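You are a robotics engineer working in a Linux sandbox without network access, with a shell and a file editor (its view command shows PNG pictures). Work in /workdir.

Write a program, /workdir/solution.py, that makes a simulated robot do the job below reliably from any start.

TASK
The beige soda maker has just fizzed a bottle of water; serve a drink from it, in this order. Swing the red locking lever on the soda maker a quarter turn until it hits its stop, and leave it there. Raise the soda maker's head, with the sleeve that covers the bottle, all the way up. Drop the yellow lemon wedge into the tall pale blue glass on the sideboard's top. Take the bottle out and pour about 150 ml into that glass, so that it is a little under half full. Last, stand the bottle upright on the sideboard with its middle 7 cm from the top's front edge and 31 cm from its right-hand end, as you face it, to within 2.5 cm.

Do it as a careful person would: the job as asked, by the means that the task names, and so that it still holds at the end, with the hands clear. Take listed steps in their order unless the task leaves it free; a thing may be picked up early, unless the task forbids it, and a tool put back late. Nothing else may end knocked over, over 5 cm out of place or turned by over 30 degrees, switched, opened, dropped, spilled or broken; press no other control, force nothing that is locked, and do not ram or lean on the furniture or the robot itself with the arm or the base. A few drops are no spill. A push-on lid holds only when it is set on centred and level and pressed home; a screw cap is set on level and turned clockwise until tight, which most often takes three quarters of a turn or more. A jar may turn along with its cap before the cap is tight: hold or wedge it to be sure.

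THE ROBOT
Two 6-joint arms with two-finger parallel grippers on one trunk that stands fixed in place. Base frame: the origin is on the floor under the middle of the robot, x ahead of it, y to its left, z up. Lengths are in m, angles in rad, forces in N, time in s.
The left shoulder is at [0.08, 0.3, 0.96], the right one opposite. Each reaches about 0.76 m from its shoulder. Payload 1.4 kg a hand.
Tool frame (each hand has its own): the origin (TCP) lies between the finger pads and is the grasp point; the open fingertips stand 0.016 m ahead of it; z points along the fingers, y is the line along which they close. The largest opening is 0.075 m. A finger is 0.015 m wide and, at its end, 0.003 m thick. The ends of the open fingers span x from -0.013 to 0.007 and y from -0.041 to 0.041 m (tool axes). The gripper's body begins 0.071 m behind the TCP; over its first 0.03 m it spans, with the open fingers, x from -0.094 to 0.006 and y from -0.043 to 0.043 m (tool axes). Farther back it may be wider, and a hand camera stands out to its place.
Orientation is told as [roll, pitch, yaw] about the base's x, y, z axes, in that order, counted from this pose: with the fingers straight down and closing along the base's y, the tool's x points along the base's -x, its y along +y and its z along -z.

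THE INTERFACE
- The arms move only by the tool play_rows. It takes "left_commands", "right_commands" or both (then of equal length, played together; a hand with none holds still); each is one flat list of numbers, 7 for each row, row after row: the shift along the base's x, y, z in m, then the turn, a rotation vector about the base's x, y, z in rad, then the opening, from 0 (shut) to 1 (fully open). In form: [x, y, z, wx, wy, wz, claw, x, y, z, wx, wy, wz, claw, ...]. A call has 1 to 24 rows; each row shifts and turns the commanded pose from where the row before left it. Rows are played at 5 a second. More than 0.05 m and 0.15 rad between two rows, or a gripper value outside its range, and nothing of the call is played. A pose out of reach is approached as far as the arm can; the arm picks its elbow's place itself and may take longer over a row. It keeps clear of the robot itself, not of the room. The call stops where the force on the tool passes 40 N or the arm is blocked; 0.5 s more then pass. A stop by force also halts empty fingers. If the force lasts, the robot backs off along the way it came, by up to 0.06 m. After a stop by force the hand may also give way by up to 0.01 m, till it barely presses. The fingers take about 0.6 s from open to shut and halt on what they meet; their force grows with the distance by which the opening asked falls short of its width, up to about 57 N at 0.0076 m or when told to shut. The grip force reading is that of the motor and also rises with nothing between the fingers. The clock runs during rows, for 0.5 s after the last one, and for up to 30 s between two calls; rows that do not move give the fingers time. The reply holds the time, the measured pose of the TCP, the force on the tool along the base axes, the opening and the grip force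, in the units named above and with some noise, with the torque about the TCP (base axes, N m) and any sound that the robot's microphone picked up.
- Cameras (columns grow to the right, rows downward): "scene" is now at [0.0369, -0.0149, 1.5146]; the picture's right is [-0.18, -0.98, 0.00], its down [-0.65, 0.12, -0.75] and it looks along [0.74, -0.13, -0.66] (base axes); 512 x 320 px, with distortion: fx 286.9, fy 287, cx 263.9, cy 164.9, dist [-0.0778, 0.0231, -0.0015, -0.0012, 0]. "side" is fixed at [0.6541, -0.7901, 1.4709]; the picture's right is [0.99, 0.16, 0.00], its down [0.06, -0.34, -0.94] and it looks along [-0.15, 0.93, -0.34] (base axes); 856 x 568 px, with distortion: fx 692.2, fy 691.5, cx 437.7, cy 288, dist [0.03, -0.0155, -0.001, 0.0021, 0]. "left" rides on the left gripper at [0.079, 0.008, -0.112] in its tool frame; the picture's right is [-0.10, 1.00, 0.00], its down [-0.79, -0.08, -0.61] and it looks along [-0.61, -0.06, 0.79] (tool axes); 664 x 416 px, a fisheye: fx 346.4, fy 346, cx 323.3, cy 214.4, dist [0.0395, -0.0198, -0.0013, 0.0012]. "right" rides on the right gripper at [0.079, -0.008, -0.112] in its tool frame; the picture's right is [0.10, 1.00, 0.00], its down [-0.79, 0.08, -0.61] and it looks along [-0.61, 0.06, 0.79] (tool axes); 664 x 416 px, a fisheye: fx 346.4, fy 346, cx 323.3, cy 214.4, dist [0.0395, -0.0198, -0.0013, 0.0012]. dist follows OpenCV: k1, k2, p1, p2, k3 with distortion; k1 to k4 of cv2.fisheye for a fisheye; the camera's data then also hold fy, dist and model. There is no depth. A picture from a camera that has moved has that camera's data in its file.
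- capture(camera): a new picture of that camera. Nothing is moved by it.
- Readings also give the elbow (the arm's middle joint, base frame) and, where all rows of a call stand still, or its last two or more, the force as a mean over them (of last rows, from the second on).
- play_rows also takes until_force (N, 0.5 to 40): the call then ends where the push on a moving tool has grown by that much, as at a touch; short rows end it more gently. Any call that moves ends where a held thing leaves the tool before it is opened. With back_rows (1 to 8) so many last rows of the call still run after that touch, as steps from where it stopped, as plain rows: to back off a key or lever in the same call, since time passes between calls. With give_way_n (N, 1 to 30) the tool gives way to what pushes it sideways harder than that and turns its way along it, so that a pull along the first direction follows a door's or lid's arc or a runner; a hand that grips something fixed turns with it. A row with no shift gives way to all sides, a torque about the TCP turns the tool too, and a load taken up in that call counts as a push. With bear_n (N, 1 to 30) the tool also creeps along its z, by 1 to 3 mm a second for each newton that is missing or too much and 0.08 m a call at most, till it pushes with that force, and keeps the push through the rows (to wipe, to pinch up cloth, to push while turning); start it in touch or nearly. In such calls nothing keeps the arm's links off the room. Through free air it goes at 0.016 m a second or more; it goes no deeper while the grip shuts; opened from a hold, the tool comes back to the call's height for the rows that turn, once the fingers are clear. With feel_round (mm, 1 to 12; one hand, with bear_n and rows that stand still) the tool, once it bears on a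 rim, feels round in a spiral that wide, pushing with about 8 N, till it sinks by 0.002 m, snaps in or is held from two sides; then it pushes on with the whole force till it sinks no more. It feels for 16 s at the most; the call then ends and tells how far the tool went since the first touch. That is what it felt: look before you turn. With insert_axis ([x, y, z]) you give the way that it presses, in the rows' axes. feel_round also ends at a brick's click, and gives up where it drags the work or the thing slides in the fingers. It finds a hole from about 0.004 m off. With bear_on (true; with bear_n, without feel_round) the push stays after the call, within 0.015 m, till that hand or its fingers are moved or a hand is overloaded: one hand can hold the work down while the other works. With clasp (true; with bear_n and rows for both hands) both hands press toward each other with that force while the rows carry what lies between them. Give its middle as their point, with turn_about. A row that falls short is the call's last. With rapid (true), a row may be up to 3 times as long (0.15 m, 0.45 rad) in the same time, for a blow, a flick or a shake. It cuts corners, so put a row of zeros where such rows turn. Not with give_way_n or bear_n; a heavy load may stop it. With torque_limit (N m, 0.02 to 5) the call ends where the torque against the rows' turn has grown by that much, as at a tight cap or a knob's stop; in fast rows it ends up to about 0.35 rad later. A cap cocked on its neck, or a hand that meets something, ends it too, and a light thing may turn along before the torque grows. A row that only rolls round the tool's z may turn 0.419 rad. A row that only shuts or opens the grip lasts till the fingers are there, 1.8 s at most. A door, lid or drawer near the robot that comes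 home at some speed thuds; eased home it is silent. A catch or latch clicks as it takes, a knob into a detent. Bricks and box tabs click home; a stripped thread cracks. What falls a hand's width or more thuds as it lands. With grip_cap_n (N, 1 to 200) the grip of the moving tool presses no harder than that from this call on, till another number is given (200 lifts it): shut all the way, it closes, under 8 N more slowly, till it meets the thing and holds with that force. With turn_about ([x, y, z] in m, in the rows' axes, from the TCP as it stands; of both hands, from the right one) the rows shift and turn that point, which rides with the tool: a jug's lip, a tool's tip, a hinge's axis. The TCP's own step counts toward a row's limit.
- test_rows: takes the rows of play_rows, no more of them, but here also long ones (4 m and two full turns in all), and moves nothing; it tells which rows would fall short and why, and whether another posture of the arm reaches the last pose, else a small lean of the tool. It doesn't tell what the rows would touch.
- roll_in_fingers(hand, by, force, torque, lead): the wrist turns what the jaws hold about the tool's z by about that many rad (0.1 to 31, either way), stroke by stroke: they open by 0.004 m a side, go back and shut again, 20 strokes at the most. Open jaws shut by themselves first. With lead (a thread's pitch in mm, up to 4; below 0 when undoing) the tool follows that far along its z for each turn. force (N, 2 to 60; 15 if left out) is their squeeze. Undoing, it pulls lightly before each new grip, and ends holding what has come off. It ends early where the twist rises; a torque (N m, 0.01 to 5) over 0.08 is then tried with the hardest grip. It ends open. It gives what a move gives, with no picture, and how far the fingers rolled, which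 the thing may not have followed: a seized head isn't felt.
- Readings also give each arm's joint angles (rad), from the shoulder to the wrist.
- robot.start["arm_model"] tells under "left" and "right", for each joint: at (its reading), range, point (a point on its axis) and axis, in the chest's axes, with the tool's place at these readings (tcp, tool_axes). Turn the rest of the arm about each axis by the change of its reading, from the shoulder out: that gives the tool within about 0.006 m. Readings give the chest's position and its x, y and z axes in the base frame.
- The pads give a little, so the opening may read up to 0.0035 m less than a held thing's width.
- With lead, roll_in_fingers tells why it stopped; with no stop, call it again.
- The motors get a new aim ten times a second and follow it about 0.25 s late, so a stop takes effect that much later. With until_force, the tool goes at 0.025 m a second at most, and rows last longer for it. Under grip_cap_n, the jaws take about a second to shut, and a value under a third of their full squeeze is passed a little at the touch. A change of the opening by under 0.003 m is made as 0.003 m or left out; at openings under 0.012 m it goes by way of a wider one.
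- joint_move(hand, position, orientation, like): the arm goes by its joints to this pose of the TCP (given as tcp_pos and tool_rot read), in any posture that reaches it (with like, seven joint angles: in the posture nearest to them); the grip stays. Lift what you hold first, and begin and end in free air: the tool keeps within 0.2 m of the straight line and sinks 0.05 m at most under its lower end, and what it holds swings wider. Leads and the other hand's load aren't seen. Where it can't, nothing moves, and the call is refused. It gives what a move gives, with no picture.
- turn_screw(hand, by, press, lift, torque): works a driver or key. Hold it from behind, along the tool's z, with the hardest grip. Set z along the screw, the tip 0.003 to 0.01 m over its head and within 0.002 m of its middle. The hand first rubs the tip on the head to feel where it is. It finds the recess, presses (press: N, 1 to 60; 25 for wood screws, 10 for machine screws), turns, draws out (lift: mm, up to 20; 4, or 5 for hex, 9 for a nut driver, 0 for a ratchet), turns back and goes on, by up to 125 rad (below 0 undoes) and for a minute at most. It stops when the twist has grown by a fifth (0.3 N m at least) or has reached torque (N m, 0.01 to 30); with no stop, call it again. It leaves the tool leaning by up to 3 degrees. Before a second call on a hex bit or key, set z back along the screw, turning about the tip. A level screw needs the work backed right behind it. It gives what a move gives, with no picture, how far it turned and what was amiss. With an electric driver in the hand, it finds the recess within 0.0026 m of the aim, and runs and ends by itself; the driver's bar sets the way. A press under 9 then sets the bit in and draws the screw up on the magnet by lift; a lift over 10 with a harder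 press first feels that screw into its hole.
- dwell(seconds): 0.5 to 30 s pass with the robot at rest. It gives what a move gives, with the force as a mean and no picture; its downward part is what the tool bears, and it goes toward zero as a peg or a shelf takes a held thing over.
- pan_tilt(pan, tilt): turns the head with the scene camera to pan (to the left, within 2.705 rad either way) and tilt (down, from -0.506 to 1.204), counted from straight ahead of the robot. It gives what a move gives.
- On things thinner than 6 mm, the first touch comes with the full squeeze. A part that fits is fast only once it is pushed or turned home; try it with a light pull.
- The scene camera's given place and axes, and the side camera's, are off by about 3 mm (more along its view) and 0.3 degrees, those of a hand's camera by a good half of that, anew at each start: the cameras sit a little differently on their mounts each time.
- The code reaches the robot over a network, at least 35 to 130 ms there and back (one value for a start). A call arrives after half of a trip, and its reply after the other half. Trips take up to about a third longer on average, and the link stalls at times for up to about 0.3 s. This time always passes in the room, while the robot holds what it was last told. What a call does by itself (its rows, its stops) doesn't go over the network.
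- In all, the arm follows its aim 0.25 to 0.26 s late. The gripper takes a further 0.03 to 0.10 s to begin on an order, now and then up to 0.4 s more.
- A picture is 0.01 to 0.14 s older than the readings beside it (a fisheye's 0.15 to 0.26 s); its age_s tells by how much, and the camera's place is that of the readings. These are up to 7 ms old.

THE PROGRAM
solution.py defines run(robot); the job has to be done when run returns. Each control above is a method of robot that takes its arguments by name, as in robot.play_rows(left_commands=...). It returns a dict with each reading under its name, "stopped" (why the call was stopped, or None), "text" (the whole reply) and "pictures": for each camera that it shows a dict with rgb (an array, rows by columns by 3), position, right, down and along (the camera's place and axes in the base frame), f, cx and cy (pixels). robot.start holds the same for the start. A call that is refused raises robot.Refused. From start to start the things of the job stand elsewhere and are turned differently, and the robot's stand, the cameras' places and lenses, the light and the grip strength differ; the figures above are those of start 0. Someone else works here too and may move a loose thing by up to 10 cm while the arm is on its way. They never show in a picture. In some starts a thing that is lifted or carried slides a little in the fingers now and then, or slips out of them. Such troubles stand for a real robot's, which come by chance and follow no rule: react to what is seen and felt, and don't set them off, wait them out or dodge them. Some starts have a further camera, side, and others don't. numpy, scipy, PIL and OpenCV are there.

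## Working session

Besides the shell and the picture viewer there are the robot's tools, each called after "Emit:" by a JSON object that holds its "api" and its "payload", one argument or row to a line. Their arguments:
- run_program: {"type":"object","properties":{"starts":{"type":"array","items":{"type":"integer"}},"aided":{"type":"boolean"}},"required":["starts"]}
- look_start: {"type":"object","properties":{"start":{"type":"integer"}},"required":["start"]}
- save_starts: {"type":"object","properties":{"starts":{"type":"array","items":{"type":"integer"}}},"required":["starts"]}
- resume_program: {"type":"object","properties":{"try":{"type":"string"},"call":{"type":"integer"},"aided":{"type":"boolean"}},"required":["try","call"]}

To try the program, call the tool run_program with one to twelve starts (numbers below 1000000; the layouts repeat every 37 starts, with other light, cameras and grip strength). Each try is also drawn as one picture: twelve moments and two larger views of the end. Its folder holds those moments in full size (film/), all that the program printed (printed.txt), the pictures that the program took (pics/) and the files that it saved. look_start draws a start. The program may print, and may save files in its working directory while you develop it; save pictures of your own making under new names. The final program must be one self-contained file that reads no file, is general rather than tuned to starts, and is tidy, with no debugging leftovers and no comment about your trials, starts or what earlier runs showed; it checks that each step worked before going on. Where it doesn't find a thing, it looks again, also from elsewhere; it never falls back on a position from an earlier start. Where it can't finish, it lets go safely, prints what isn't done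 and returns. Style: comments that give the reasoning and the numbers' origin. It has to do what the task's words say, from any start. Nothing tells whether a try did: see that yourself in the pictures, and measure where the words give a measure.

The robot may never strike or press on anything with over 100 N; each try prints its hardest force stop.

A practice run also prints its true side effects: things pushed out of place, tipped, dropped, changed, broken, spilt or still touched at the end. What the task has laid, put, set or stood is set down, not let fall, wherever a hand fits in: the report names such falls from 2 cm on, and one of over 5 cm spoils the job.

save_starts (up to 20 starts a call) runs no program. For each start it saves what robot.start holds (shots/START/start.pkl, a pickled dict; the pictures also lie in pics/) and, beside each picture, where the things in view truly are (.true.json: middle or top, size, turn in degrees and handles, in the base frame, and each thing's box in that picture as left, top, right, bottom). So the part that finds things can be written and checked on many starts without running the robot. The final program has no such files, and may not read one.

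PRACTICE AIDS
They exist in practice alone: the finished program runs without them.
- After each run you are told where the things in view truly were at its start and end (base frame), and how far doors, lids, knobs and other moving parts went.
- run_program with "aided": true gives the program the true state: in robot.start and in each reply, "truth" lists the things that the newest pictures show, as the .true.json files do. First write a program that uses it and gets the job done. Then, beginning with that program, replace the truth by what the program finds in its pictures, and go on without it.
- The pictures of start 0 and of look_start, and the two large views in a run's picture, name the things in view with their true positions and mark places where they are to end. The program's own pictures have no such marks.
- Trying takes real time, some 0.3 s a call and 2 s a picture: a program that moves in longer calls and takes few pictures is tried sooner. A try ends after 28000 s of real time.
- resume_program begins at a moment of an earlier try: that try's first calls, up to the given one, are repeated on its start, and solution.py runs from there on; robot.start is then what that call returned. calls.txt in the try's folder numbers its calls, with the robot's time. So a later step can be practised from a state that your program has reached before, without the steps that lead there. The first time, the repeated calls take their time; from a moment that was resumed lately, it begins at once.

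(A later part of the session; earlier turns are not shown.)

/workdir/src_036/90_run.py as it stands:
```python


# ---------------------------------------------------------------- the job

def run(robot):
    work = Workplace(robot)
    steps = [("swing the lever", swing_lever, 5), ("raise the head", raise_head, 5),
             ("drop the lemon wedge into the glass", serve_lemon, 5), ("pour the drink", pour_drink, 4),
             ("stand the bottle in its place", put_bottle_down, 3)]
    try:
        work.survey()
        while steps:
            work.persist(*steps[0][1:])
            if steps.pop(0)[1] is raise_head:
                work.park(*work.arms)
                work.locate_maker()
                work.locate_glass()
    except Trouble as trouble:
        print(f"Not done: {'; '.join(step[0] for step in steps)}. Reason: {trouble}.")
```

```bash
cd /workdir; cat src/80_bottle.py src/90_run.py; cat dev/harness.py; cat dev/lg.sh
```

```text
# ---------------------------------------------------------------- the bottle
# Its body is wider than the jaws open, so it is held by the neck, with the fingers pointing a little up.

GRIP_PITCH = deg(8)
MOUTH = np.array([-0.009, 0.0, 0.009])  # its mouth in the tool frame, with the fingers just above its cone
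WANTED = 150.0                          # ml
GOAL = [0.07, 0.31, TOP]                # from the top's front edge and from its right-hand end
# While it tilts (degrees): how far its mouth is short of the glass's middle and above the rim, and the hand's turn.
# Turned round the neck, the lower finger slopes down to the glass, so that no water runs back along it.
# From about 25 degrees on, the bottle's weight would swivel it in the fingers.
POUR_PATH = np.array([[0, 0.12, 0.13, 0], [30, 0.07, 0.12, 0], [55, 0.03, 0.10, 6], [72, 0.018, 0.07, 15],
                      [79, 0.014, 0.05, 15], [83, 0.013, 0.045, 15]])


class Grip:
    """How the bottle sits in the hand: its mouth shifted by x[:3] in the tool frame, and swivelled by x[3]."""

    def __init__(self, x=np.zeros(4)):
        self.slid, self.mouth = x[0], MOUTH + x[:3]
        self.axes = aim(0, GRIP_PITCH - x[3])  # the tool's, while the bottle is upright

    def place(self, points):
        """Points of the bottle, from its foot, in the tool frame."""
        return self.mouth + (points - BOTTLE_H * UP) @ self.axes

    def balls(self):
        heights, radii = np.array([0.03, 0.06, 0.09, 0.12, 0.15, 0.185, 0.215]), [0.042] * 5 + [0.028, 0.018]
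        return np.c_[self.place(heights[:, None] * UP), radii]

    def standing(self, foot, yaw):
        """The hand's pose with the bottle upright on that spot."""
        R = about(2, yaw) @ self.axes
        return foot + BOTTLE_H * UP - R @ self.mouth, R

    def pouring(self, glass, yaw, hand, tilt):
        """The hand's pose when it has rolled to its left (hand 1) or right."""
        out = heading(yaw + hand * QUARTER)
        short, high, turned = (np.interp(np.degrees(tilt), POUR_PATH[:, 0], POUR_PATH[:, k]) for k in (1, 2, 3))
        R = turn(tilt * np.cross(UP, out)) @ about(2, yaw + hand * deg(turned)) @ self.axes
        return glass - short * out + (RIM + high) * UP - R @ self.mouth, R


def sight_grip(work, arm):
    """See how the bottle sits now, since it may slide. The neck leaves it some 0.017 m to do so."""
    view, (p, R) = arm.look(), arm.pose()

    def shape(x):
        return {name: p + Grip(x).place(solid) @ R.T for name, solid in {**BOTTLE, **NECK}.items()}

    guesses = np.array([[slid, 0, 0, swivel] for slid in (0, 0.006, 0.012, 0.018) for swivel in (0, -0.08, 0.08)])
    fit = max((settle(view, shape, guess, guess * [1, 0, 0, 0], np.array([0.01, 0.002, 0.001, 0.05]), (5, 3, 1.8, 1.1))
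               for guess in guesses), key=lambda fit: fit.score)
    if fit.score > GOOD_FIT - 0.2:  # from this close, the clear bottle's edges are faint
        work.grip = Grip(fit.x)
        arm.load = work.grip.balls()


def weight(work):
    return 0.0098 * (work.fill + 60) * UP  # the empty bottle weighs about 60 g


def room_with_bottle(work, arm, poses, blocks):
    return clearance(arm.side, poses, np.vstack([hand_balls(arm.side, 0.035), work.grip.balls()]), blocks).min()


def plan_pour(work, arm):
    plans = []
    for off, hand in itertools.product(deg(np.arange(-50, 51, 10)), (1, -1)):
        yaw = bearing(arm.side, work.glass) + off
        poses = [work.grip.pouring(work.glass, yaw, hand, tilt) for tilt in deg([0, 15, 30, 45, 60, 75, 92])]
        plans.append(Plan(arm, 0.035, poses, 0.3 * abs(off), yaw=yaw, hand=hand))
    blocks, glass = work.blocks("bottle", "glass", "top"), [post(work.glass, GLASS_R, TOP, RIM)]
    return work.choose(plans, lambda plan: min(room_with_bottle(work, arm, plan.poses, blocks) - 0.01,
                                               room_with_bottle(work, arm, plan.poses[:4], glass)),
                       wanted=0.012, least_spare=0.015)


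def plan_stand(work, arm, foot):
    plans = [Plan(arm, FULL_GAP, [work.grip.standing(foot + up * UP, yaw) for up in (0, 0.04)], 0.3 * abs(off),
                  foot=foot, yaw=yaw)
             for off in deg(np.arange(-50, 51, 10)) for yaw in [bearing(arm.side, foot) + off]]
    blocks = work.blocks("bottle", "top")
    return work.choose(plans, lambda plan: min(
        room_with_bottle(work, arm, plan.poses, blocks),
        plan.gaps(blocks, [backed(plan.poses[0], by) for by in (0, 0.05, 0.1)]).min()), wanted=0.01, least_spare=0.012)


def plan_take(work):
    """Under the nozzle it has 0.007 m to rise, so it slides out first. A hand that can also pour comes first."""
    foot, inside, plans = work.bottle, work.bottle_is_inside(), []
    for arm in work.arms:
        then = plan_stand(work, arm, work.top.place(GOAL)) if is_poured(work) else plan_pour(work, arm)
        for off, out in itertools.product(deg(np.arange(-50, 51, 10)), deg(np.arange(-45, 46, 15)) if inside else [0]):
            yaw, back = bearing(arm.side, foot) + off, -heading(work.maker.yaw + out)
            steps = [0.035 * back, 0.12 * back + 0.02 * UP] if inside else [0.01 * UP, 0.035 * UP]
            poses = [work.grip.standing(foot + step, yaw) for step in [0 * UP] + steps]
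            cost = (then.cost if then else 2.5) + 0.3 * abs(off) + 0.15 * abs(wrap(work.maker.yaw + out - yaw)) * inside
            plans.append(Plan(arm, FULL_GAP, poses, cost))
    blocks, above = work.blocks("bottle", "base", "top", "head"), work.maker.head_blocks()

    def room(plan):
        way_in, way_out = [backed(plan.poses[0], by) for by in (0, 0.03, 0.06, 0.1)], along(plan.poses, 0.02)
        return min(plan.gaps(blocks + above, way_in).min(), room_with_bottle(work, plan.arm, way_out, blocks),
                   gaps_to(above, way_out, hand_balls(plan.arm.side, 0.035)).min())

    return work.choose(plans, room, wanted=0.008, least_spare=0.012)


def take_bottle(work):
    work.grip = Grip()
    plan = plan_take(work)
    if not plan:
        raise Trouble("no hand gets at the bottle")
    arm, heavy = plan.arm, weight(work)
    work.approach(plan)
    arm.set_gap(0, grip_cap_n=200)
    if not -0.004 < arm.gap() - 2 * NECK_R < 0.008:  # a little low, the fingers meet the cone
        raise Trouble("the fingers missed the bottle's neck")
    # The soft arm is told to bear the weight, and somewhat more against its own friction.
    arm.holds, arm.load, arm.push_at = "bottle", work.grip.balls(), work.grip.place(0.08 * UP)
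    arm.goal, work.bottle = arm.read(), None
    offset, rows = arm.meant()[0] - plan.poses[0][0], []
    for (p, R), speed, share in zip(plan.poses, (0.03, 0.04, 0.08), (0.89, 1.07, 1.22)):
        rows += arm.rows_through([(p + offset, R)], speed, share * heavy)
    arm.play(rows)


def tilt_to(work, plan, tilt, push=None):
    plan.arm.carry([work.grip.pouring(work.glass, plan.yaw, plan.hand, tilt)], push)


def watch_glass(work, arm):
    """The ml in the glass, or None if no water shows. The same picture keeps the bottle's mouth over the glass."""
    view, solids = arm.look(), moved(GLASS, work.glass)
    fit = seek(view, lambda x: as_seen(solids, view.eye, x), np.zeros((1, 6)), np.repeat([0.003, 0.012], 3), 16, 2)
    if fit.score < GOOD_FIT - 0.06:  # the stream and the water hide some of its edges
        raise Trouble("the glass went out of sight")
    arm.learn(view, fit.x)
    return water_in(view, work.glass)


def let_run(work, plan, tilt, onset, most):
    """Tilt on until the water in the glass, with what is still to come, makes the amount. Returns the last tilt.

    By the bottle's shape, a degree lets out some 33 ml, over about 2.5 s. The tilt is known only to a degree
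    or so, so it grows slowly, and what is seen in the glass tells when to stop."""
    then, before, waited = 0.0, None, 0
    for _ in range(25):
        tilt_to(work, plan, tilt)
        ml, now = watch_glass(work, plan.arm), plan.arm.readings["time_s"]
        if ml:
            work.poured, rate = ml, np.clip((ml - before) / (now - then), 0, 30) if before else 15
            if ml + 12 + 0.5 * rate > WANTED:  # some 12 ml follow while the bottle tilts back
                break
            if ml + 2.5 * rate < WANTED:
                tilt += deg(0.6)
        elif tilt < most:
            tilt = min(tilt + deg(1.5 if tilt < onset else 0.7), most)
        elif (waited := waited + 1) > 2:
            break
        then, before = now, ml
    return tilt


def pour(work, plan):
    arm, full = plan.arm, work.fill + work.poured
    onset, most = tilt_that_leaves(work.fill) + deg(0.5), tilt_that_leaves(full - WANTED) + deg(2)
    steps = [tilt for tilt in deg([30, 55]) if tilt < onset - deg(20)]
    try:
        for tilt in steps + [onset - deg(14)]:
            tilt_to(work, plan, tilt)
        work.fix_by_glass(arm)
        sight_grip(work, arm)
        if needs_new_grip(work, 0.009):
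            raise Trouble("the bottle slid in the fingers")
        tilt_to(work, plan, onset - deg(7))
        arm.trim(0.005, 2)
        tilt = onset - deg(2)
        # Each round ends with a look at still water. If none shows yet, the bottle tilts less than the hand.
        for further in deg([0, 2, 4, 6]):
            tilt = let_run(work, plan, tilt, onset, most + further)
            tilt_to(work, plan, tilt - deg(8))
            arm.robot.dwell(seconds=0.7)
            work.poured = watch_glass(work, arm) or work.poured
            if work.poured > WANTED - 15:
                break
            tilt -= deg(0.3)
    finally:
        work.fill = full - work.poured
        if not arm.has_lost_it():
            for tilt in steps[::-1] + [0]:
                tilt_to(work, plan, tilt, 1.25 * weight(work))
    if not is_poured(work):
        raise Trouble("too little water shows in the glass")


def stand_bottle(work, plan):
    arm, work.plan = plan.arm, plan
    work.travel(arm, plan.poses[1])
    work.fix(arm, FAR_OFF)
    sight_grip(work, arm)
    p, R = work.grip.standing(plan.foot, plan.yaw)
    arm.carry([(p + 0.018 * UP, R)])
    arm.trim(0.006, 2)
    work.fix(arm)
    # With the push taken off, the bottle's own weight sets it down. With nothing under it, it sinks by 0.02 m.
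    down, bearing_it = (p - 0.002 * UP, R), arm.push
    arm.play([row for push in (bearing_it, 1.5 * UP, -0.5 * UP) for row in arm.rows_through([down], 0.04, push)]
             + [STILL])
    if arm.miss()[0][2] > 0.011:
        arm.carry([plan.poses[1]], bearing_it)
        raise Trouble("the bottle doesn't meet the top")
    p, R = arm.pose()
    work.bottle = (p + R @ work.grip.place(0 * UP)) * [1, 1, 0] + TOP * UP
    arm.let_go(FULL_GAP)
    arm.follow([(p - 0.1 * level(R[:, 2]) + 0.02 * UP, R)], 0.1, push=0 * UP)
    work.park(arm)
    work.locate_bottle()


def plan_stand_aside(work, arm, for_other=True):
    """A place to stand the bottle for the while, apart from where it is to end, and in reach of the other hand."""
    spots = [work.top.place([a, b, TOP]) for a in (0.06, 0.09, 0.12) for b in np.arange(0.08, 0.7, 0.03)]
    blocks, hands, pairs = work.blocks("top"), [arm, work.other(arm) if for_other else arm], []
    for foot in spots:
        if np.linalg.norm(foot - work.top.place(GOAL)) > 0.055 and distance_to(blocks, foot + 0.01 * UP) > 0.06:
            pairs.append([plan_stand(work, hand, foot) for hand in hands])
    return min(filter(all, pairs), key=lambda pair: pair[0].cost + pair[1].cost, default=[None])[0]


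def is_poured(work):
    return work.poured > WANTED - 25


def needs_new_grip(work, leeway):
    """Held by little more than its lip, it may break out when tilted. If it keeps sliding, that is risked."""
    work.slides += work.grip.slid > leeway
    return work.grip.slid > leeway and work.slides < 4


def pour_drink(work):
    if not work.holder("bottle"):
        take_bottle(work)
    arm = work.holder("bottle")
    plan = work.plan = plan_pour(work, arm)
    if plan:
        work.travel(arm, plan.poses[0])
        sight_grip(work, arm)
        if not needs_new_grip(work, 0.006):
            return pour(work, plan)
    aside = plan_stand_aside(work, arm, for_other=not plan)
    if not aside:
        raise Trouble("the bottle can't be brought to the glass")
    stand_bottle(work, aside)


def is_in_place(work):
    """Of the 0.025 m allowed, 0.009 m are kept back for the errors in seeing the bottle and the top's corner."""
    return work.bottle is not None and np.linalg.norm(work.bottle - work.top.place(GOAL)) < 0.016


def put_bottle_in_place(work):
    if not work.holder("bottle"):
        take_bottle(work)
    arm = work.holder("bottle")
    plan = plan_stand(work, arm, work.top.place(GOAL)) or plan_stand_aside(work, arm)
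    if not plan:
        raise Trouble("the bottle can't be brought to its place")
    stand_bottle(work, plan)


# ---------------------------------------------------------------- the job

Step = collections.namedtuple("Step", "name is_done attempt goes vital", defaults=[True])
STEPS = [Step("swing the lever to its stop", lambda work: work.maker.lever == QUARTER or work.maker.lift >= LOOSE,
              swing_lever, 8),
         Step("loosen the maker's head", lambda work: work.maker.lift >= LOOSE, squeeze_head, 4),
         Step("raise the maker's head", lambda work: work.maker.lift == HEAD_TRAVEL, lift_head, 4),
         Step("leave the lever at its stop", lambda work: work.maker.lever == QUARTER, swing_lever, 2, vital=False),
         Step("drop the lemon wedge into the glass", lambda work: work.lemon_served, serve_lemon, 7),
         Step("pour the drink", is_poured, pour_drink, 8),
         Step("stand the bottle in its place", is_in_place, put_bottle_in_place, 5)]


def steps_left(work):
    return [step for step in STEPS if work.maker is None or not step.is_done(work)]


def work_through(work):
    """Always go at the first step that isn't done. Only one that the others don't depend on may be given up."""
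    goes, reason = collections.Counter(), "it didn't work"
    while steps := [step for step in steps_left(work) if step.vital or goes[step] < step.goes]:
        step, work.plan = steps[0], None
        if goes[step] == step.goes:
            raise Trouble(reason)
        goes[step] += 1
        try:
            step.attempt(work)
            work.failed = []
        except Trouble as trouble:
            reason = str(trouble)
            work.failed += [work.plan] if work.plan else []
            with contextlib.suppress(Trouble):  # the next go, with what is known so far, may still work
                work.back_off()
                work.look_round()


def clear_hands(work):
    """Set down what a hand still holds, and take both hands away."""
    work.failed = []
    with contextlib.suppress(Trouble):
        if work.holder("wedge"):
            lay_lemon_down(work, work.pick)
        if arm := work.holder("bottle"):
            plan = plan_stand(work, arm, work.top.place(GOAL)) or plan_stand_aside(work, arm, for_other=False)
            if plan:
                stand_bottle(work, plan)
    with contextlib.suppress(Trouble):
        work.park(*work.arms)


def run(robot):
    work = Workplace(robot)
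    try:
        work.survey()
        work_through(work)
    except Trouble as trouble:
        print(f"Given up, because {trouble}.")
    clear_hands(work)
    for step in steps_left(work):
        print(f"Not done: {step.name}.")


# ================================================================ development harness
import sys, time, pickle, traceback, copy
sys.path.insert(0, '/workdir/dev')
from rec import Rec
_run = run
REC = None
def _mm(v): return np.round(np.asarray(v) * 1000).astype(int)
def _truth():
    T = REC.T; out = []
    if 'soda maker catch' in T: out.append(f"lever {T['soda maker catch']['now']:.0f} pivot {_mm(T['soda maker catch']['pivot'][:2])}")
    if 'soda maker head' in T: out.append(f"lift {135 - 1000 * T['soda maker head']['now']:.0f}")
    for n in ('lemon wedge', 'tall glass', 'soda bottle'):
        if n in T: out.append(f"{n.split()[-1]} {_mm(T[n]['centre'])}")
    return ' '.join(out)
def _describe(r):
    p, Rm = r.poses[0]; z = Rm[:, 2]; st = stance_of(r.arm.side, [r.poses[0]])[0]
    return (f"{r.arm.side[0]} c{r.cost:.2f} room {r.room*1000:.0f} spare {r.spare*1000:.0f} p {_mm(p)} az {np.degrees(azimuth(z)):.0f} pitch {np.degrees(np.arcsin(z[2])):.0f} wyaw {np.degrees(st[4]):.0f} roll {np.degrees(st[5]):.0f} gap {r.gap:.3f} "
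            + ' '.join(f"{k}={np.round(getattr(r, k), 3)}" for k in ('margin', 'width', 'hand') if hasattr(r, k)) + (f' F {np.linalg.norm(r.pushes, axis=1).round(1)}' if hasattr(r, 'pushes') else '') + (f" end {np.degrees(r.angles[-1]):.0f}" if hasattr(r, 'angles') else ''))
_depth = [0]
def _wrap_plan(name):
    f = globals()[name]
    def g(*a, **k):
        _depth[0] += 1
        try: r = f(*a, **k)
        finally: _depth[0] -= 1
        if not _depth[0]: REC.say(' ', name, _describe(r) if r else 'NONE')
        return r
    globals()[name] = g
for _n in [n for n in list(globals()) if n.startswith('plan_')]: _wrap_plan(_n)
def _wrap(owner, name, show=None, tag=False):
    f = getattr(owner, name, None) if owner else globals().get(name)
    if f is None: return
    def g(*a, **k):
        old = REC.tag
        if tag: REC.tag = name
        try: r = f(*a, **k)
        finally: REC.tag = old
        if show:
            s = show(r, *a)
            if s: REC.say('   ', name, s)
        return r
    setattr(owner, name, g) if owner else globals().__setitem__(name, g)
def _fit(r, *a): return f"score {r.score:.2f} n {len(r.hits)} shift {_mm(r.x[:3])} turn {np.degrees(r.x[3:6]).round(1)}" + (f" value {r.x[6]:.4f} +- {r.error[6]:.4f} part {r.part('flag'):.2f} {r.part('head'):.2f} | {_truth()}" if len(r.x) > 6 and r.error is not None else '')
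_wrap(None, 'camera_error', _fit); _wrap(None, 'fit_moving', _fit)
_learn = Arm.learn
def learn(arm, view, x):
    p = arm.pose()[0]; _learn(arm, view, x)
    REC.say('      learn', arm.side[0], f"cap {REC.n} moved {_mm(arm.pose()[0] - p)} total {_mm(arm.pose()[0] - arm.read()[0])} {np.degrees(turn_of(arm.pose()[1] @ arm.read()[1].T)).round(1)} at {_mm(arm.pose()[0])}")
Arm.learn = learn
_wrap(Arm, 'trim', lambda r, arm, *a: f"miss {_mm(arm.miss()[0])} {np.degrees(arm.miss()[1]).round(1)} lead {_mm(arm.lead[0])}")
_wrap(Arm, 'set_gap', lambda r, arm, gap, *a: f"{gap:.3f} -> {arm.gap():.4f} F {arm.value('grasp_force')} miss {_mm(arm.miss()[0])}")
_wrap(None, 'touch_down', lambda r, arm, pose, *a: f"at {_mm(r[0] - pose[0])} miss {_mm(arm.miss()[0])}")
_wrap(None, 'find_lemon', lambda r, *a: f"{r and (_mm(r.origin), round(np.degrees(r.yaw)))} true {REC.T.get('lemon wedge') and (_mm(REC.T['lemon wedge']['centre']), REC.T['lemon wedge'].get('yaw'))}")
_wrap(None, 'find_glass', lambda r, *a: f"{None if r is None else _mm(r)} true {REC.T.get('tall glass') and _mm(REC.T['tall glass']['centre'])}")
_wrap(None, 'find_again', lambda r, *a: f"{None if r is None else _mm(r)} | {_truth()}")
_wrap(None, 'bottle_holds', lambda r, *a: f"{r}")
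_wrap(None, 'tilt_to', lambda r, work, plan, tilt, *a: f"{np.degrees(tilt):.1f} miss {_mm(plan.arm.miss()[0])} {np.degrees(plan.arm.miss()[1]).round(1)} bottle {REC.T.get('soda bottle', {}).get('tilt', '')}")
_wrap(None, 'watch_glass', lambda r, *a: f"{r and round(r)} cap {REC.n}", True)
_wrap(Workplace, 'locate_glass', lambda r, w: f"floor change {np.subtract(*np.percentile(w.glass_floor - _floor.pop(), [85, 15])) if _floor else 0:.2f}" + (_floor.append(w.glass_floor) or ''))
_floor = []
_wrap(Workplace, 'locate_maker', lambda r, w: f"{_mm(w.maker.place(PIVOT))} {np.degrees(w.maker.yaw):.1f} | {_truth()}")
for _n in ('fix', 'measure', 'fix_by_glass', 'look_for'): _wrap(Workplace, _n, None, True)
for _n in ('sight_lemon',): _wrap(None, _n, None, True)
exec(open('/workdir/dev/extra.py').read())
def _logged(attempt):
    def at(w):
        REC.say('BEGIN', attempt.__name__); WORK[:] = [w]
        try: attempt(w)
        except Trouble as e: REC.say('TROUBLE', attempt.__name__, e, '|', _truth()); SEQ.append(f"{attempt.__name__}!({e})"); raise
        REC.say('END', attempt.__name__, '|', _truth()); SEQ.append(f"{attempt.__name__[:5]}{REC.last['time_s']:.0f}")
        if attempt.__name__ in ('swing_lever', 'squeeze_head') and 'soda maker catch' in REC.T: SEQ[-1] += f"<{REC.T['soda maker catch']['now']:.0f}>"
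    return at
STEPS[:] = [s._replace(attempt=_logged(globals()[s.attempt.__name__])) for s in STEPS[:globals().get('LAST', 9)]]
WORK = []
SEQ = []
def run(robot):
    global REC
    REC = Rec(robot)
    REC.say('START', _truth())
    try: _run(REC)
    except Exception: REC.say(traceback.format_exc()); SEQ.append(traceback.format_exc()[-200:])
    w = WORK and WORK[0]
    if w and w.poured and w.bottle is not None:
        left = bottle_holds(w.picture(), w.bottle)
        SEQ.append(f"| seen {w.poured:.0f} ml, bottle {w.fill + w.poured:.0f} -> {left and round(left)}")
        g = REC.T.get('goal of soda bottle')
        if g: SEQ.append(f"goal err {_mm(w.top.place(GOAL) - g['centre'])[:2]}")
    REC.say('FINISH', _truth())
    print(' '.join(SEQ), f"w{time.time() - REC.t0:.0f}")
_wrap(None, 'sight_grip', lambda r, w, arm: f"mouth {_mm(w.grip.mouth - MOUTH)} swivel {np.degrees(GRIP_PITCH - np.arcsin(w.grip.axes[2, 2])):.1f} gap {arm.gap():.4f} tilt {REC.T.get('soda bottle', {}).get('tilt', '')}", True)
#!/bin/bash
# lg.sh run start [from-pattern] [to-pattern]
f=/workdir/runs/$1_start$2/log.txt
awk -v a="${3:-START}" -v b="${4:-FINISH}" '$0~a{p=1} p{print} p&&$0~b{exit}' $f | sed -E 's/ w[0-9]+\]/]/; s/  +/ /g; s/\[ /[/g' | grep -v "camera_error.*XX" | cut -c1-${W:-210}
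```

```bash
cd /workdir; bash dev/lg.sh 042 13 | grep -v camera_error | head -80
```

```text
[0 0s] START lever 0 pivot [756 111] lift 0 wedge [532 344 867] glass [536 -38 925] bottle [706 169 989]
[3 0s] bottle_holds 398.99326258019136
[4 0s] find_glass [535 -35 0] true [536 -38 925]
[4 0s] locate_glass floor change 0.00
[4 0s] BEGIN swing_lever
[4 0s] plan_lever l c1.22 room 8 spare 15 p [716 98 1220] az -15 pitch 18 wyaw 7 roll 92 gap 0.075 F [2.4 2.5 2.6 2.6 2.6 2.8] end 52
[8 12s] learn l cap 5 moved [-16 6 6] total [-16 6 6] [-2. -0.5 0.2] at [564 141 1177]
[8 12s] TROUBLE swing_lever the left arm is shorter than it reads | lever 0 pivot [756 111] lift 0 wedge [532 344 867] glass [536 -38 925] bottle [706 169 989]
[11 19s] locate_maker [756 116 1185] 0.3 | lever 0 pivot [756 111] lift 0 wedge [532 344 867] glass [536 -38 925] bottle [706 169 989]
[12 19s] find_glass [535 -35 0] true [536 -38 925]
[12 19s] locate_glass floor change 0.02
[12 19s] BEGIN swing_lever
[12 19s] plan_lever l c2.27 room 5 spare 2 p [712 104 1216] az -15 pitch 26 wyaw 6 roll 93 gap 0.075 F [3.1 3.4 3.4 3.5 3.6 3.8] end 52
[14 26s] learn l cap 8 moved [2 -1 -1] total [-15 5 5] [-2. -0.7 -0. ] at [584 138 1148]
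[15 29s] trim miss [0 -1 1] [-0. 0.1 -0.2] lead [0 0 0]
[16 29s] learn l cap 9 moved [0 3 -3] total [-16 7 3] [-2.4 -1.1 -1.5] at [686 115 1199]
[18 32s] trim miss [0 0 0] [0.1 -0.1 0.1] lead [0 -1 1]
[21 39s] fit_moving score 0.59 n 459 shift [-1 -5 2] turn [0.1 0.4 1.3] value 1.1893 +- 0.0133 part 0.68 0.64 | lever 71 pivot [756 111] lift 0 wedge [532 344 867] glass [536 -38 925] bottle [706 169 989]
[21 39s] learn l cap 10 moved [1 -4 1] total [-14 3 4] [-2.4 -0.8 -0.2] at [670 109 1185]
[21 39s] END swing_lever | lever 71 pivot [756 111] lift 0 wedge [532 344 867] glass [536 -38 925] bottle [706 169 989]
[21 39s] BEGIN swing_lever
[21 39s] plan_lever l c1.07 room 3 spare 15 p [733 175 1184] az 5 pitch 10 wyaw 20 roll 4 gap 0.075 F [2.7 2.8 2.8 2.9 2.9 3.1] end 90
[23 47s] learn l cap 11 moved [0 3 -1] total [-12 5 5] [-2.3 -1.5 0.5] at [586 163 1158]
[27 53s] trim miss [0 3 2] [0.2 0. 0.5] lead [1 -2 -1]
[28 53s] learn l cap 12 moved [2 2 1] total [-11 5 6] [-1.8 -0.8 -0.7] at [705 172 1177]
[31 57s] trim miss [-1 0 1] [-0.1 0.1 0. ] lead [0 -1 2]
[34 62s] fit_moving score 0.65 n 483 shift [-1 2 -3] turn [-0.1 -0.5 0.2] value 0.9693 +- 0.0202 part 0.72 0.59 | lever 55 pivot [759 109] lift 0 wedge [532 344 867] glass [536 -38 925] bottle [707 165 989]
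[34 62s] learn l cap 13 moved [-2 3 -2] total [-12 8 4] [-1.9 -1.3 -0.5] at [656 166 1170]
[34 62s] TROUBLE swing_lever the lever didn't go far enough | lever 55 pivot [759 109] lift 0 wedge [532 344 867] glass [536 -38 925] bottle [707 165 989]
[37 70s] locate_maker [759 114 1185] 1.6 | lever 55 pivot [759 109] lift 0 wedge [532 344 867] glass [536 -38 925] bottle [707 165 989]
[38 70s] find_glass [535 -35 0] true [536 -38 925]
[38 70s] locate_glass floor change 0.03
[38 70s] BEGIN swing_lever
[38 70s] plan_lever NONE
[38 70s] TROUBLE swing_lever no hand gets at the lever | lever 55 pivot [759 109] lift 0 wedge [532 344 867] glass [536 -38 925] bottle [707 165 989]
[39 70s] locate_maker [758 114 1185] 1.6 | lever 55 pivot [759 109] lift 0 wedge [532 344 867] glass [536 -38 925] bottle [707 165 989]
[40 70s] find_glass [535 -35 0] true [536 -38 925]
[40 70s] locate_glass floor change 0.03
[40 70s] BEGIN swing_lever
[40 70s] plan_lever NONE
[40 70s] TROUBLE swing_lever no hand gets at the lever | lever 55 pivot [759 109] lift 0 wedge [532 344 867] glass [536 -38 925] bottle [707 165 989]
[41 70s] locate_maker [759 114 1185] 1.7 | lever 55 pivot [759 109] lift 0 wedge [532 344 867] glass [536 -38 925] bottle [707 165 989]
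[42 70s] find_glass [535 -35 0] true [536 -38 925]
[42 70s] locate_glass floor change 0.03
[42 70s] BEGIN swing_lever
[42 70s] plan_lever NONE
[42 70s] TROUBLE swing_lever no hand gets at the lever | lever 55 pivot [759 109] lift 0 wedge [532 344 867] glass [536 -38 925] bottle [707 165 989]
[43 70s] locate_maker [758 114 1185] 1.7 | lever 55 pivot [759 109] lift 0 wedge [532 344 867] glass [536 -38 925] bottle [707 165 989]
[44 70s] find_glass [535 -35 0] true [536 -38 925]
[44 70s] locate_glass floor change 0.03
[44 70s] BEGIN swing_lever
[44 70s] plan_lever NONE
[44 70s] TROUBLE swing_lever no hand gets at the lever | lever 55 pivot [759 109] lift 0 wedge [532 344 867] glass [536 -38 925] bottle [707 165 989]
[45 70s] locate_maker [759 114 1185] 1.7 | lever 55 pivot [759 109] lift 0 wedge [532 344 867] glass [536 -38 925] bottle [707 165 989]
[46 70s] find_glass [535 -35 0] true [536 -38 925]
[46 70s] locate_glass floor change 0.03
[46 70s] BEGIN swing_lever
[46 70s] plan_lever NONE
[46 70s] TROUBLE swing_lever no hand gets at the lever | lever 55 pivot [759 109] lift 0 wedge [532 344 867] glass [536 -38 925] bottle [707 165 989]
[47 70s] locate_maker [758 114 1185] 1.6 | lever 55 pivot [759 109] lift 0 wedge [532 344 867] glass [536 -38 925] bottle [707 165 989]
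[48 70s] find_glass [535 -35 0] true [536 -38 925]
[48 70s] locate_glass floor change 0.02
[48 70s] FINISH lever 55 pivot [759 109] lift 0 wedge [532 344 867] glass [536 -38 925] bottle [707 165 989]
```

```bash
cd /workdir; bash dev/lg.sh 042 26 START "BEGIN pour" | grep -v camera_error | grep -v "trim" | head -220
```

```text
[0 0s] START lever 0 pivot [706 89] lift 0 wedge [539 343 867] glass [723 -79 925] bottle [656 147 989]
[3 0s] bottle_holds 398.99326258019136
[4 0s] find_glass [732 -76 0] true [723 -79 925]
[4 0s] locate_glass floor change 0.00
[4 0s] BEGIN swing_lever
[4 0s] plan_lever l c0.85 room 8 spare 22 p [685 72 1188] az -13 pitch -0 wyaw 15 roll 90 gap 0.000 F [2.4 2.6 2.6 2.7 2.8 3.2] end 62
[9 16s] learn l cap 5 moved [-10 5 13] total [-10 5 13] [-2.7 -2.8 -2. ] at [575 97 1197]
[9 16s] TROUBLE swing_lever the left arm is shorter than it reads | lever 0 pivot [706 89] lift 0 wedge [539 343 867] glass [723 -79 925] bottle [656 147 989]
[12 22s] locate_maker [713 93 1185] 0.5 | lever 0 pivot [706 89] lift 0 wedge [539 343 867] glass [723 -79 925] bottle [656 147 989]
[13 22s] find_glass [732 -76 0] true [723 -79 925]
[13 22s] locate_glass floor change 0.01
[13 22s] BEGIN swing_lever
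[13 22s] plan_lever l c1.13 room 10 spare 21 p [674 74 1220] az -13 pitch 18 wyaw 14 roll 95 gap 0.075 F [2.4 2.5 2.6 2.6 2.6 2.7] end 52
[15 31s] learn l cap 8 moved [-3 0 1] total [-16 8 15] [-2.1 -3.1 -2.1] at [531 104 1170]
[17 34s] learn l cap 9 moved [2 5 0] total [-15 12 15] [-1.6 -2.4 -3. ] at [648 85 1209]
[22 42s] fit_moving score 0.59 n 359 shift [2 -5 -5] turn [-1.3 -1.2 0.5] value 1.1981 +- 0.0191 part 0.44 0.60 | lever 65 pivot [706 89] lift 0 wedge [539 343 867] glass [723 -79 925] bottle [656 147 989]
[22 42s] learn l cap 10 moved [2 -4 -1] total [-12 9 15] [-2.8 -3.6 -2.6] at [632 83 1196]
[22 42s] END swing_lever | lever 65 pivot [706 89] lift 0 wedge [539 343 867] glass [723 -79 925] bottle [656 147 989]
[22 42s] BEGIN swing_lever
[22 42s] plan_lever l c0.63 room 6 spare 35 p [685 151 1184] az 12 pitch 10 wyaw 34 roll 7 gap 0.075 F [2.6 2.7 2.7 2.8 2.8 2.9] end 90
[24 51s] learn l cap 11 moved [-2 1 1] total [-7 6 15] [-2.4 -3.8 -1.7] at [539 121 1158]
[29 57s] learn l cap 12 moved [3 9 -1] total [-6 14 15] [-2.5 -2.6 -2.7] at [659 159 1174]
[36 66s] fit_moving score 0.37 n 458 shift [0 3 -8] turn [2. 3.7 -1.3] value 1.6122 +- 0.0155 part 0.38 0.33 | lever 0 pivot [713 71] lift 0 wedge [539 343 867] glass [723 -79 925] bottle [654 119 989]
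[36 66s] fit_moving score 0.45 n 486 shift [0 25 -1] turn [-1.3 -1.6 -5.5] value -0.0231 +- 0.0411 part 0.43 0.40 | lever 0 pivot [713 71] lift 0 wedge [539 343 867] glass [723 -79 925] bottle [654 119 989]
[36 66s] TROUBLE swing_lever the maker's lever can't be made out | lever 0 pivot [713 71] lift 0 wedge [539 343 867] glass [723 -79 925] bottle [654 119 989]
[39 76s] locate_maker [720 75 1185] 11.2 | lever 0 pivot [713 71] lift 0 wedge [539 343 867] glass [723 -79 925] bottle [654 119 989]
[40 76s] find_glass [732 -75 0] true [723 -79 925]
[40 76s] locate_glass floor change 0.01
[40 76s] BEGIN swing_lever
[40 76s] plan_lever l c0.94 room 4 spare 12 p [698 102 1187] az -24 pitch -0 wyaw -6 roll 30 gap 0.000 F [3.2 3.1 3. 3.2 3.1 2.9] end 90
[42 83s] learn l cap 16 moved [0 3 3] total [-15 12 17] [-2.1 -2.4 -3.5] at [558 134 1211]
[47 89s] learn l cap 17 moved [1 -8 -2] total [-9 9 15] [-2.6 -2.2 -2. ] at [671 107 1185]
[54 99s] fit_moving score 0.67 n 589 shift [3 8 0] turn [-0. -0.5 -1.7] value 0.0476 +- 0.0423 part 0.71 0.69 | lever -0 pivot [715 70] lift 0 wedge [539 343 867] glass [723 -79 925] bottle [654 117 989]
[54 99s] learn l cap 18 moved [0 6 1] total [-10 13 16] [-2.5 -2.7 -3.7] at [629 136 1186]
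[54 99s] TROUBLE swing_lever the lever didn't go far enough | lever -0 pivot [715 70] lift 0 wedge [539 343 867] glass [723 -79 925] bottle [654 117 989]
[57 107s] locate_maker [722 74 1185] 12.3 | lever -0 pivot [715 70] lift 0 wedge [539 343 867] glass [723 -79 925] bottle [654 117 989]
[58 107s] find_glass [732 -76 0] true [723 -79 925]
[58 107s] locate_glass floor change 0.01
[58 107s] BEGIN swing_lever
[58 107s] plan_lever r c1.83 room 10 spare 3 p [710 18 1163] az 9 pitch 18 wyaw -18 roll 24 gap 0.075 F [3.1 3.2 3.3 3.4 3.5 3.7] end 52
[60 114s] learn r cap 21 moved [23 6 -19] total [23 6 -19] [-3.1 3. 0.1] at [620 6 1107]
[62 116s] learn r cap 22 moved [2 2 -1] total [26 7 -20] [-2.3 3.1 0.3] at [682 16 1153]
[69 125s] fit_moving score 0.64 n 402 shift [0 -1 -1] turn [-0.2 0. 0.1] value 0.8969 +- 0.0180 part 0.47 0.73 | lever 49 pivot [715 70] lift 0 wedge [539 343 867] glass [723 -79 925] bottle [654 117 989]
[69 125s] learn r cap 23 moved [0 0 -1] total [26 7 -21] [-2.6 3.1 0.3] at [659 8 1143]
[69 125s] END swing_lever | lever 49 pivot [715 70] lift 0 wedge [539 343 867] glass [723 -79 925] bottle [654 117 989]
[69 125s] BEGIN swing_lever
[69 125s] plan_lever l c1.35 room 0 spare 18 p [690 73 1167] az -29 pitch -0 wyaw -10 roll 30 gap 0.075 F [3.6 3.4 3.3 3.2 3.1 3.1] end 90
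[72 136s] learn l cap 24 moved [0 -4 0] total [-12 6 17] [-2.3 -2.7 -1.9] at [559 142 1162]
[75 141s] learn l cap 25 moved [2 -2 -2] total [-9 7 15] [-1.9 -2.5 -0.7] at [666 85 1166]
[82 150s] fit_moving score 0.66 n 500 shift [1 1 0] turn [-0.5 -0.1 -0.6] value 0.0000 +- 0.1571 part 0.00 0.64 | lever 90 pivot [715 70] lift 0 wedge [539 343 867] glass [723 -79 925] bottle [654 117 989]
[82 150s] fit_moving score 0.66 n 500 shift [1 1 0] turn [-0.5 -0.1 -0.6] value 0.0000 +- 0.1571 part 0.00 0.64 | lever 90 pivot [715 70] lift 0 wedge [539 343 867] glass [723 -79 925] bottle [654 117 989]
[82 150s] TROUBLE swing_lever the maker's lever can't be made out | lever 90 pivot [715 70] lift 0 wedge [539 343 867] glass [723 -79 925] bottle [654 117 989]
[85 165s] locate_maker [722 74 1185] 12.3 | lever 90 pivot [715 70] lift 0 wedge [539 343 867] glass [723 -79 925] bottle [654 117 989]
[86 165s] find_glass [732 -76 0] true [723 -79 925]
[86 165s] locate_glass floor change 0.01
[86 165s] BEGIN swing_lever
[86 165s] plan_lever l c1.42 room 5 spare 1 p [705 99 1186] az -29 pitch -0 wyaw -15 roll -0 gap 0.000 F [3.4 3.5 3.7 3.8 3.7 3.6] end 90
[88 171s] learn l cap 29 moved [-2 5 2] total [-12 8 17] [-1.9 -2.6 -1.7] at [573 175 1169]
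[91 175s] learn l cap 30 moved [0 -5 -3] total [-10 8 14] [-1.5 -1.7 -1. ] at [681 109 1182]
[98 186s] fit_moving score 0.69 n 470 shift [2 2 1] turn [-0.6 -1. -0.5] value 0.2607 +- 0.1570 part 0.00 0.69 | lever 90 pivot [715 70] lift 0 wedge [539 343 867] glass [723 -79 925] bottle [654 116 989]
[98 186s] fit_moving score 0.70 n 469 shift [2 2 1] turn [-0.7 -1. -0.5] value 0.2607 +- 0.1570 part 0.00 0.69 | lever 90 pivot [715 70] lift 0 wedge [539 343 867] glass [723 -79 925] bottle [654 116 989]
[98 186s] TROUBLE swing_lever the maker's lever can't be made out | lever 90 pivot [715 70] lift 0 wedge [539 343 867] glass [723 -79 925] bottle [654 116 989]
[101 196s] locate_maker [722 74 1185] 12.7 | lever 90 pivot [715 70] lift 0 wedge [539 343 867] glass [723 -79 925] bottle [654 116 989]
[102 196s] find_glass [732 -76 0] true [723 -79 925]
[102 196s] locate_glass floor change 0.01
[102 196s] BEGIN swing_lever
[102 196s] plan_lever l c1.39 room 1 spare 15 p [704 97 1227] az 1 pitch -0 wyaw 20 roll -90 gap 0.075 F [3.1 3. 3.1 3.3 3.3 3.5] end 90
[104 206s] learn l cap 34 moved [-3 -5 0] total [-11 4 15] [-2.6 -3.5 -1.4] at [547 88 1231]
[107 211s] learn l cap 35 moved [2 7 0] total [-9 10 16] [-2.2 -3.5 -1.1] at [676 106 1229]
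[114 222s] fit_moving score 0.76 n 580 shift [-1 -3 -1] turn [0.1 -0.2 0. ] value 1.5567 +- 0.0154 part 0.84 0.65 | lever 90 pivot [715 69] lift 0 wedge [539 343 867] glass [723 -79 925] bottle [654 116 989]
[114 222s] learn l cap 36 moved [-1 -3 -1] total [-10 6 15] [-2.3 -3.5 -1.1] at [619 84 1228]
[114 222s] END swing_lever | lever 90 pivot [715 69] lift 0 wedge [539 343 867] glass [723 -79 925] bottle [654 116 989]
[114 222s] BEGIN squeeze_head
[114 222s] plan_squeeze r c0.95 room 5 spare 8 p [686 90 1140] az 28 pitch -0 wyaw -1 roll 90 gap 0.075 margin=0.005
[117 234s] learn r cap 37 moved [-4 -3 2] total [19 4 -19] [-2.8 3.1 0.2] at [550 15 1144]
[120 238s] learn r cap 38 moved [2 4 -1] total [21 5 -21] [-3. 3.1 -0.4] at [662 80 1139]
[123 244s] set_gap 0.000 -> 0.0480 F 4.9 miss [0 0 -9]
[126 248s] set_gap 0.075 -> 0.0750 F 0.1 miss [-1 -1 -1]
[128 250s] fit_moving score 0.68 n 785 shift [1 0 -4] turn [0.2 -0.6 0.4] value 0.0173 +- 0.0003 part 0.51 0.45 | lever 90 pivot [715 69] lift 19 wedge [539 343 867] glass [723 -79 925] bottle [654 116 989]
[128 250s] learn r cap 39 moved [1 1 -2] total [22 6 -23] [-2.7 2.5 0. ] at [628 51 1142]
[129 250s] fit_moving score 0.68 n 786 shift [0 0 0] turn [0. 0.1 0. ] value 1.5136 +- 0.0203 part 0.51 0.45 | lever 90 pivot [715 69] lift 19 wedge [539 343 867] glass [723 -79 925] bottle [654 116 989]
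[129 250s] learn r cap 40 moved [0 0 0] total [22 6 -23] [-2.7 2.6 0. ] at [628 51 1142]
[129 250s] END squeeze_head | lever 90 pivot [715 69] lift 19 wedge [539 343 867] glass [723 -79 925] bottle [654 116 989]
[129 250s] BEGIN lift_head
[129 250s] plan_lift l c0.15 room 6 spare 48 p [589 103 1169] az 3 pitch -0 wyaw 27 roll -90 gap 0.075 
[132 266s] learn l cap 41 moved [-3 -4 -1] total [-12 2 14] [-2.7 -3.6 -1.3] at [508 92 1163]
[135 270s] learn l cap 42 moved [2 5 0] total [-10 6 13] [-2.5 -3.8 -1.2] at [561 108 1171]
[142 281s] fit_moving score 0.75 n 505 shift [-25 -13 3] turn [-0.1 0.1 0.7] value 0.0186 +- 0.0007 part 0.00 0.65 | lever 90 pivot [739 75] lift 18 wedge [539 343 867] glass [723 -79 925] bottle [679 122 989]
[142 281s] learn l cap 43 moved [-26 -12 3] total [-36 -6 16] [-2.8 -3.6 -0.5] at [485 116 1268]
[142 281s] TROUBLE lift_head the maker's head didn't go all the way up | lever 90 pivot [739 75] lift 18 wedge [539 343 867] glass [723 -79 925] bottle [679 122 989]
[145 293s] locate_maker [747 79 1185] 11.6 | lever 90 pivot [739 75] lift 18 wedge [539 343 867] glass [723 -79 925] bottle [679 122 989]
[146 293s] find_glass [732 -76 0] true [723 -79 925]
[146 293s] locate_glass floor change 0.01
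[146 293s] BEGIN lift_head
[146 293s] plan_lift l c0.30 room 6 spare 41 p [610 107 1167] az 12 pitch 10 wyaw 37 roll -82 gap 0.075 
[148 298s] learn l cap 46 moved [29 20 2] total [-12 8 17] [-2. -4.1 -2.1] at [592 141 1153]
[152 302s] learn l cap 47 moved [1 0 0] total [-11 8 16] [-2.1 -4. -1.5] at [583 102 1162]
[156 310s] !! ['heard: click']
[158 312s] fit_moving score 0.73 n 620 shift [1 -6 -1] turn [-0. -0.3 0.5] value 0.1348 +- 0.0006 part 0.82 0.68 | lever 90 pivot [737 75] lift 135 wedge [539 343 867] glass [723 -79 925] bottle [677 123 989]
[158 312s] learn l cap 48 moved [0 -6 0] total [-10 3 15] [-2.5 -4.1 -1. ] at [524 84 1247]
[160 320s] locate_maker [744 80 1185] 10.7 | lever 90 pivot [737 75] lift 135 wedge [539 343 867] glass [723 -79 925] bottle [677 123 989]
[161 320s] find_glass [732 -76 0] true [723 -79 925]
[161 320s] locate_glass floor change 0.01
[161 320s] END lift_head | lever 90 pivot [737 75] lift 135 wedge [539 343 867] glass [723 -79 925] bottle [677 123 989]
[161 320s] BEGIN serve_lemon
[162 320s] find_lemon (array([540, 347, 0]), 84) true (array([539, 343, 867]), -99.0)
[162 320s] plan_pick l c2.94 room 19 spare 66 p [536 342 879] az 56 pitch -55 wyaw 28 roll -80 gap 0.054 width=0.014
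[164 324s] learn l cap 52 moved [-6 16 6] total [0 15 14] [-2.2 -3.3 -0.7] at [491 352 1028]
[166 330s] find_lemon (array([534, 348, 0]), 80) true (array([539, 343, 867]), -99.0)
[168 331s] find_lemon (array([538, 347, 0]), 80) true (array([539, 343, 867]), -99.0)
[169 333s] touch_down at [0 0 3] miss [3 -2 -11]
[171 338s] set_gap 0.000 -> 0.0000 F 46.4 miss [-3 1 -11]
[173 340s] set_gap 0.054 -> 0.0537 F 0.0 miss [-3 0 -11]
[174 342s] TROUBLE serve_lemon the fingers missed the lemon wedge | lever 90 pivot [737 75] lift 135 wedge [547 344 867] glass [723 -79 925] bottle [677 123 989]
[177 348s] locate_maker [744 80 1185] 10.7 | lever 90 pivot [737 75] lift 135 wedge [547 344 867] glass [723 -79 925] bottle [677 123 989]
[178 348s] find_glass [732 -76 0] true [723 -79 925]
[178 348s] locate_glass floor change 0.01
[178 348s] BEGIN serve_lemon
[179 348s] find_lemon (array([548, 349, 0]), 96) true (array([547, 344, 867]), -88.0)
[179 348s] plan_pick l c3.14 room 22 spare 64 p [543 352 880] az -34 pitch -55 wyaw -23 roll 83 gap 0.054 width=0.014
[181 352s] learn l cap 58 moved [1 2 2] total [0 18 16] [-1.9 -3.4 -1.1] at [500 394 1022]
[183 356s] find_lemon (array([552, 351, 0]), 92) true (array([547, 344, 867]), -88.0)
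[186 358s] find_lemon (array([555, 354, 0]), 92) true (array([547, 344, 867]), -88.0)
[187 360s] touch_down at [0 0 9] miss [2 2 -17]
[189 365s] set_gap 0.000 -> 0.0000 F 0.0 miss [-3 -1 -11]
[191 368s] set_gap 0.054 -> 0.0543 F 0.0 miss [-4 -1 -11]
[192 370s] TROUBLE serve_lemon the fingers missed the lemon wedge | lever 90 pivot [737 75] lift 135 wedge [559 347 867] glass [723 -79 925] bottle [677 123 989]
[195 376s] locate_maker [744 80 1185] 10.8 | lever 90 pivot [737 75] lift 135 wedge [559 347 867] glass [723 -79 925] bottle [677 123 989]
[196 376s] find_glass [732 -76 0] true [723 -79 925]
[196 376s] locate_glass floor change 0.01
[196 376s] BEGIN serve_lemon
[197 376s] find_lemon (array([561, 351, 0]), 96) true (array([559, 347, 867]), -83.0)
[197 376s] plan_pick l c3.19 room 30 spare 111 p [553 350 875] az 6 pitch -42 wyaw 0 roll -0 gap 0.075 width=0.044
[199 381s] learn l cap 64 moved [0 0 0] total [1 17 16] [-2.1 -3.2 -1.2] at [492 364 1005]
[201 384s] find_lemon (array([551, 359, 0]), 92) true (array([559, 347, 867]), -83.0)
[205 387s] find_lemon (array([545, 359, 0]), 124) true (array([559, 347, 867]), -83.0)
[206 389s] touch_down at [0 0 -3] miss [-2 -1 -5]
[208 395s] set_gap 0.000 -> 0.0006 F 0.0 miss [-1 0 -6]
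[210 398s] set_gap 0.075 -> 0.0747 F 0.1 miss [-1 0 -6]
[211 399s] TROUBLE serve_lemon the fingers missed the lemon wedge | lever 90 pivot [737 75] lift 135 wedge [574 326 867] glass [723 -79 925] bottle [677 123 989]
[214 404s] locate_maker [744 80 1185] 10.8 | lever 90 pivot [737 75] lift 135 wedge [574 326 867] glass [723 -79 925] bottle [677 123 989]
[215 404s] find_glass [732 -76 0] true [723 -79 925]
[215 404s] locate_glass floor change 0.01
[215 404s] BEGIN serve_lemon
[216 404s] find_lemon (array([576, 329, 0]), 120) true (array([574, 326, 867]), -64.0)
[216 404s] plan_pick l c3.46 room 4 spare 105 p [569 334 877] az -37 pitch -42 wyaw -33 roll 51 gap 0.054 width=0.014
[218 408s] learn l cap 70 moved [4 5 1] total [3 24 17] [-1.8 -3.2 -1.7] at [497 414 1015]
[220 411s] find_lemon (array([584, 339, 0]), 108) true (array([574, 326, 867]), -64.0)
[224 414s] find_lemon (array([587, 343, 0]), 112) true (array([574, 326, 867]), -64.0)
[225 416s] touch_down at [0 0 6] miss [-1 1 -14]
[227 420s] set_gap 0.000 -> 0.0147 F 4.9 miss [-4 -1 -10]
[229 423s] plan_drop NONE
[229 423s] plan_handover l c0.44 room 23 spare 35 p [490 58 877] az 38 pitch -42 wyaw 47 roll -59 gap 0.054 
[235 433s] touch_down at [0 0 6] miss [-5 1 -14]
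[237 436s] set_gap 0.054 -> 0.0540 F 0.0 miss [-1 0 -1]
[239 441s] END serve_lemon | lever 90 pivot [737 75] lift 135 wedge [473 42 867] glass [723 -79 925] bottle [677 123 989]
[239 441s] BEGIN serve_lemon
[240 441s] find_lemon (array([477, 43, 0]), 32) true (array([473, 42, 867]), 30.0)
[240 441s] plan_pick r c0.29 room 39 spare 68 p [472 40 877] az 29 pitch -55 wyaw -6 roll 9 gap 0.054 width=0.014
[242 445s] learn r cap 74 moved [3 -10 0] total [14 -4 -18] [-4. 1.3 0.4] at [423 4 1012]
[244 448s] find_lemon (array([478, 44, 0]), 32) true (array([473, 42, 867]), 30.0)
[247 451s] find_lemon (array([560, 8, 0]), 32) true (array([562, 7, 867]), 30.0)
[247 451s] TROUBLE serve_lemon the lemon wedge isn't where it was seen | lever 90 pivot [737 75] lift 135 wedge [562 7 867] glass [723 -79 925] bottle [677 123 989]
[250 457s] locate_maker [744 80 1185] 10.8 | lever 90 pivot [737 75] lift 135 wedge [562 7 867] glass [723 -79 925] bottle [677 123 989]
[251 457s] find_glass [732 -76 0] true [723 -79 925]
[251 457s] locate_glass floor change 0.01
[251 457s] BEGIN serve_lemon
[252 457s] find_lemon (array([564, 8, 0]), 32) true (array([562, 7, 867]), 30.0)
[252 457s] plan_pick r c0.57 room 21 spare 81 p [557 5 875] az 21 pitch -42 wyaw -9 roll 8 gap 0.054 width=0.014
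[254 461s] learn r cap 80 moved [-1 2 -1] total [14 -6 -19] [-2.8 2.1 0.7] at [498 -25 1007]
[256 464s] find_lemon (array([563, 5, 0]), 36) true (array([562, 7, 867]), 30.0)
[258 466s] find_lemon (array([560, 3, 0]), 36) true (array([562, 7, 867]), 30.0)
[260 468s] touch_down at [0 0 -5] miss [-4 -4 -10]
[262 473s] set_gap 0.000 -> 0.0135 F 7.1 miss [-4 -3 -4]
[264 476s] plan_drop r c0.43 room 10 spare 49 p [722 -79 1018] az 18 pitch -10 wyaw 0 roll -0 gap 0.040 
[266 478s] learn r cap 83 moved [-4 3 5] total [7 -7 -13] [-3. 3.3 1.7] at [589 -122 1044]
[268 480s] learn r cap 84 moved [2 7 -2] total [17 0 -19] [-2.3 3.5 1.6] at [687 -85 1026]
[272 485s] !! ['heard: thud']
[272 485s] set_gap 0.038 -> 0.0384 F 0.0 miss [-1 0 -2]
[275 490s] find_glass [732 -76 0] true [723 -79 925]
[275 490s] locate_glass floor change 0.28
[275 490s] END serve_lemon | lever 90 pivot [737 75] lift 135 wedge [724 -71 876] glass [723 -79 925] bottle [677 123 989]
[275 490s] BEGIN pour_drink
```

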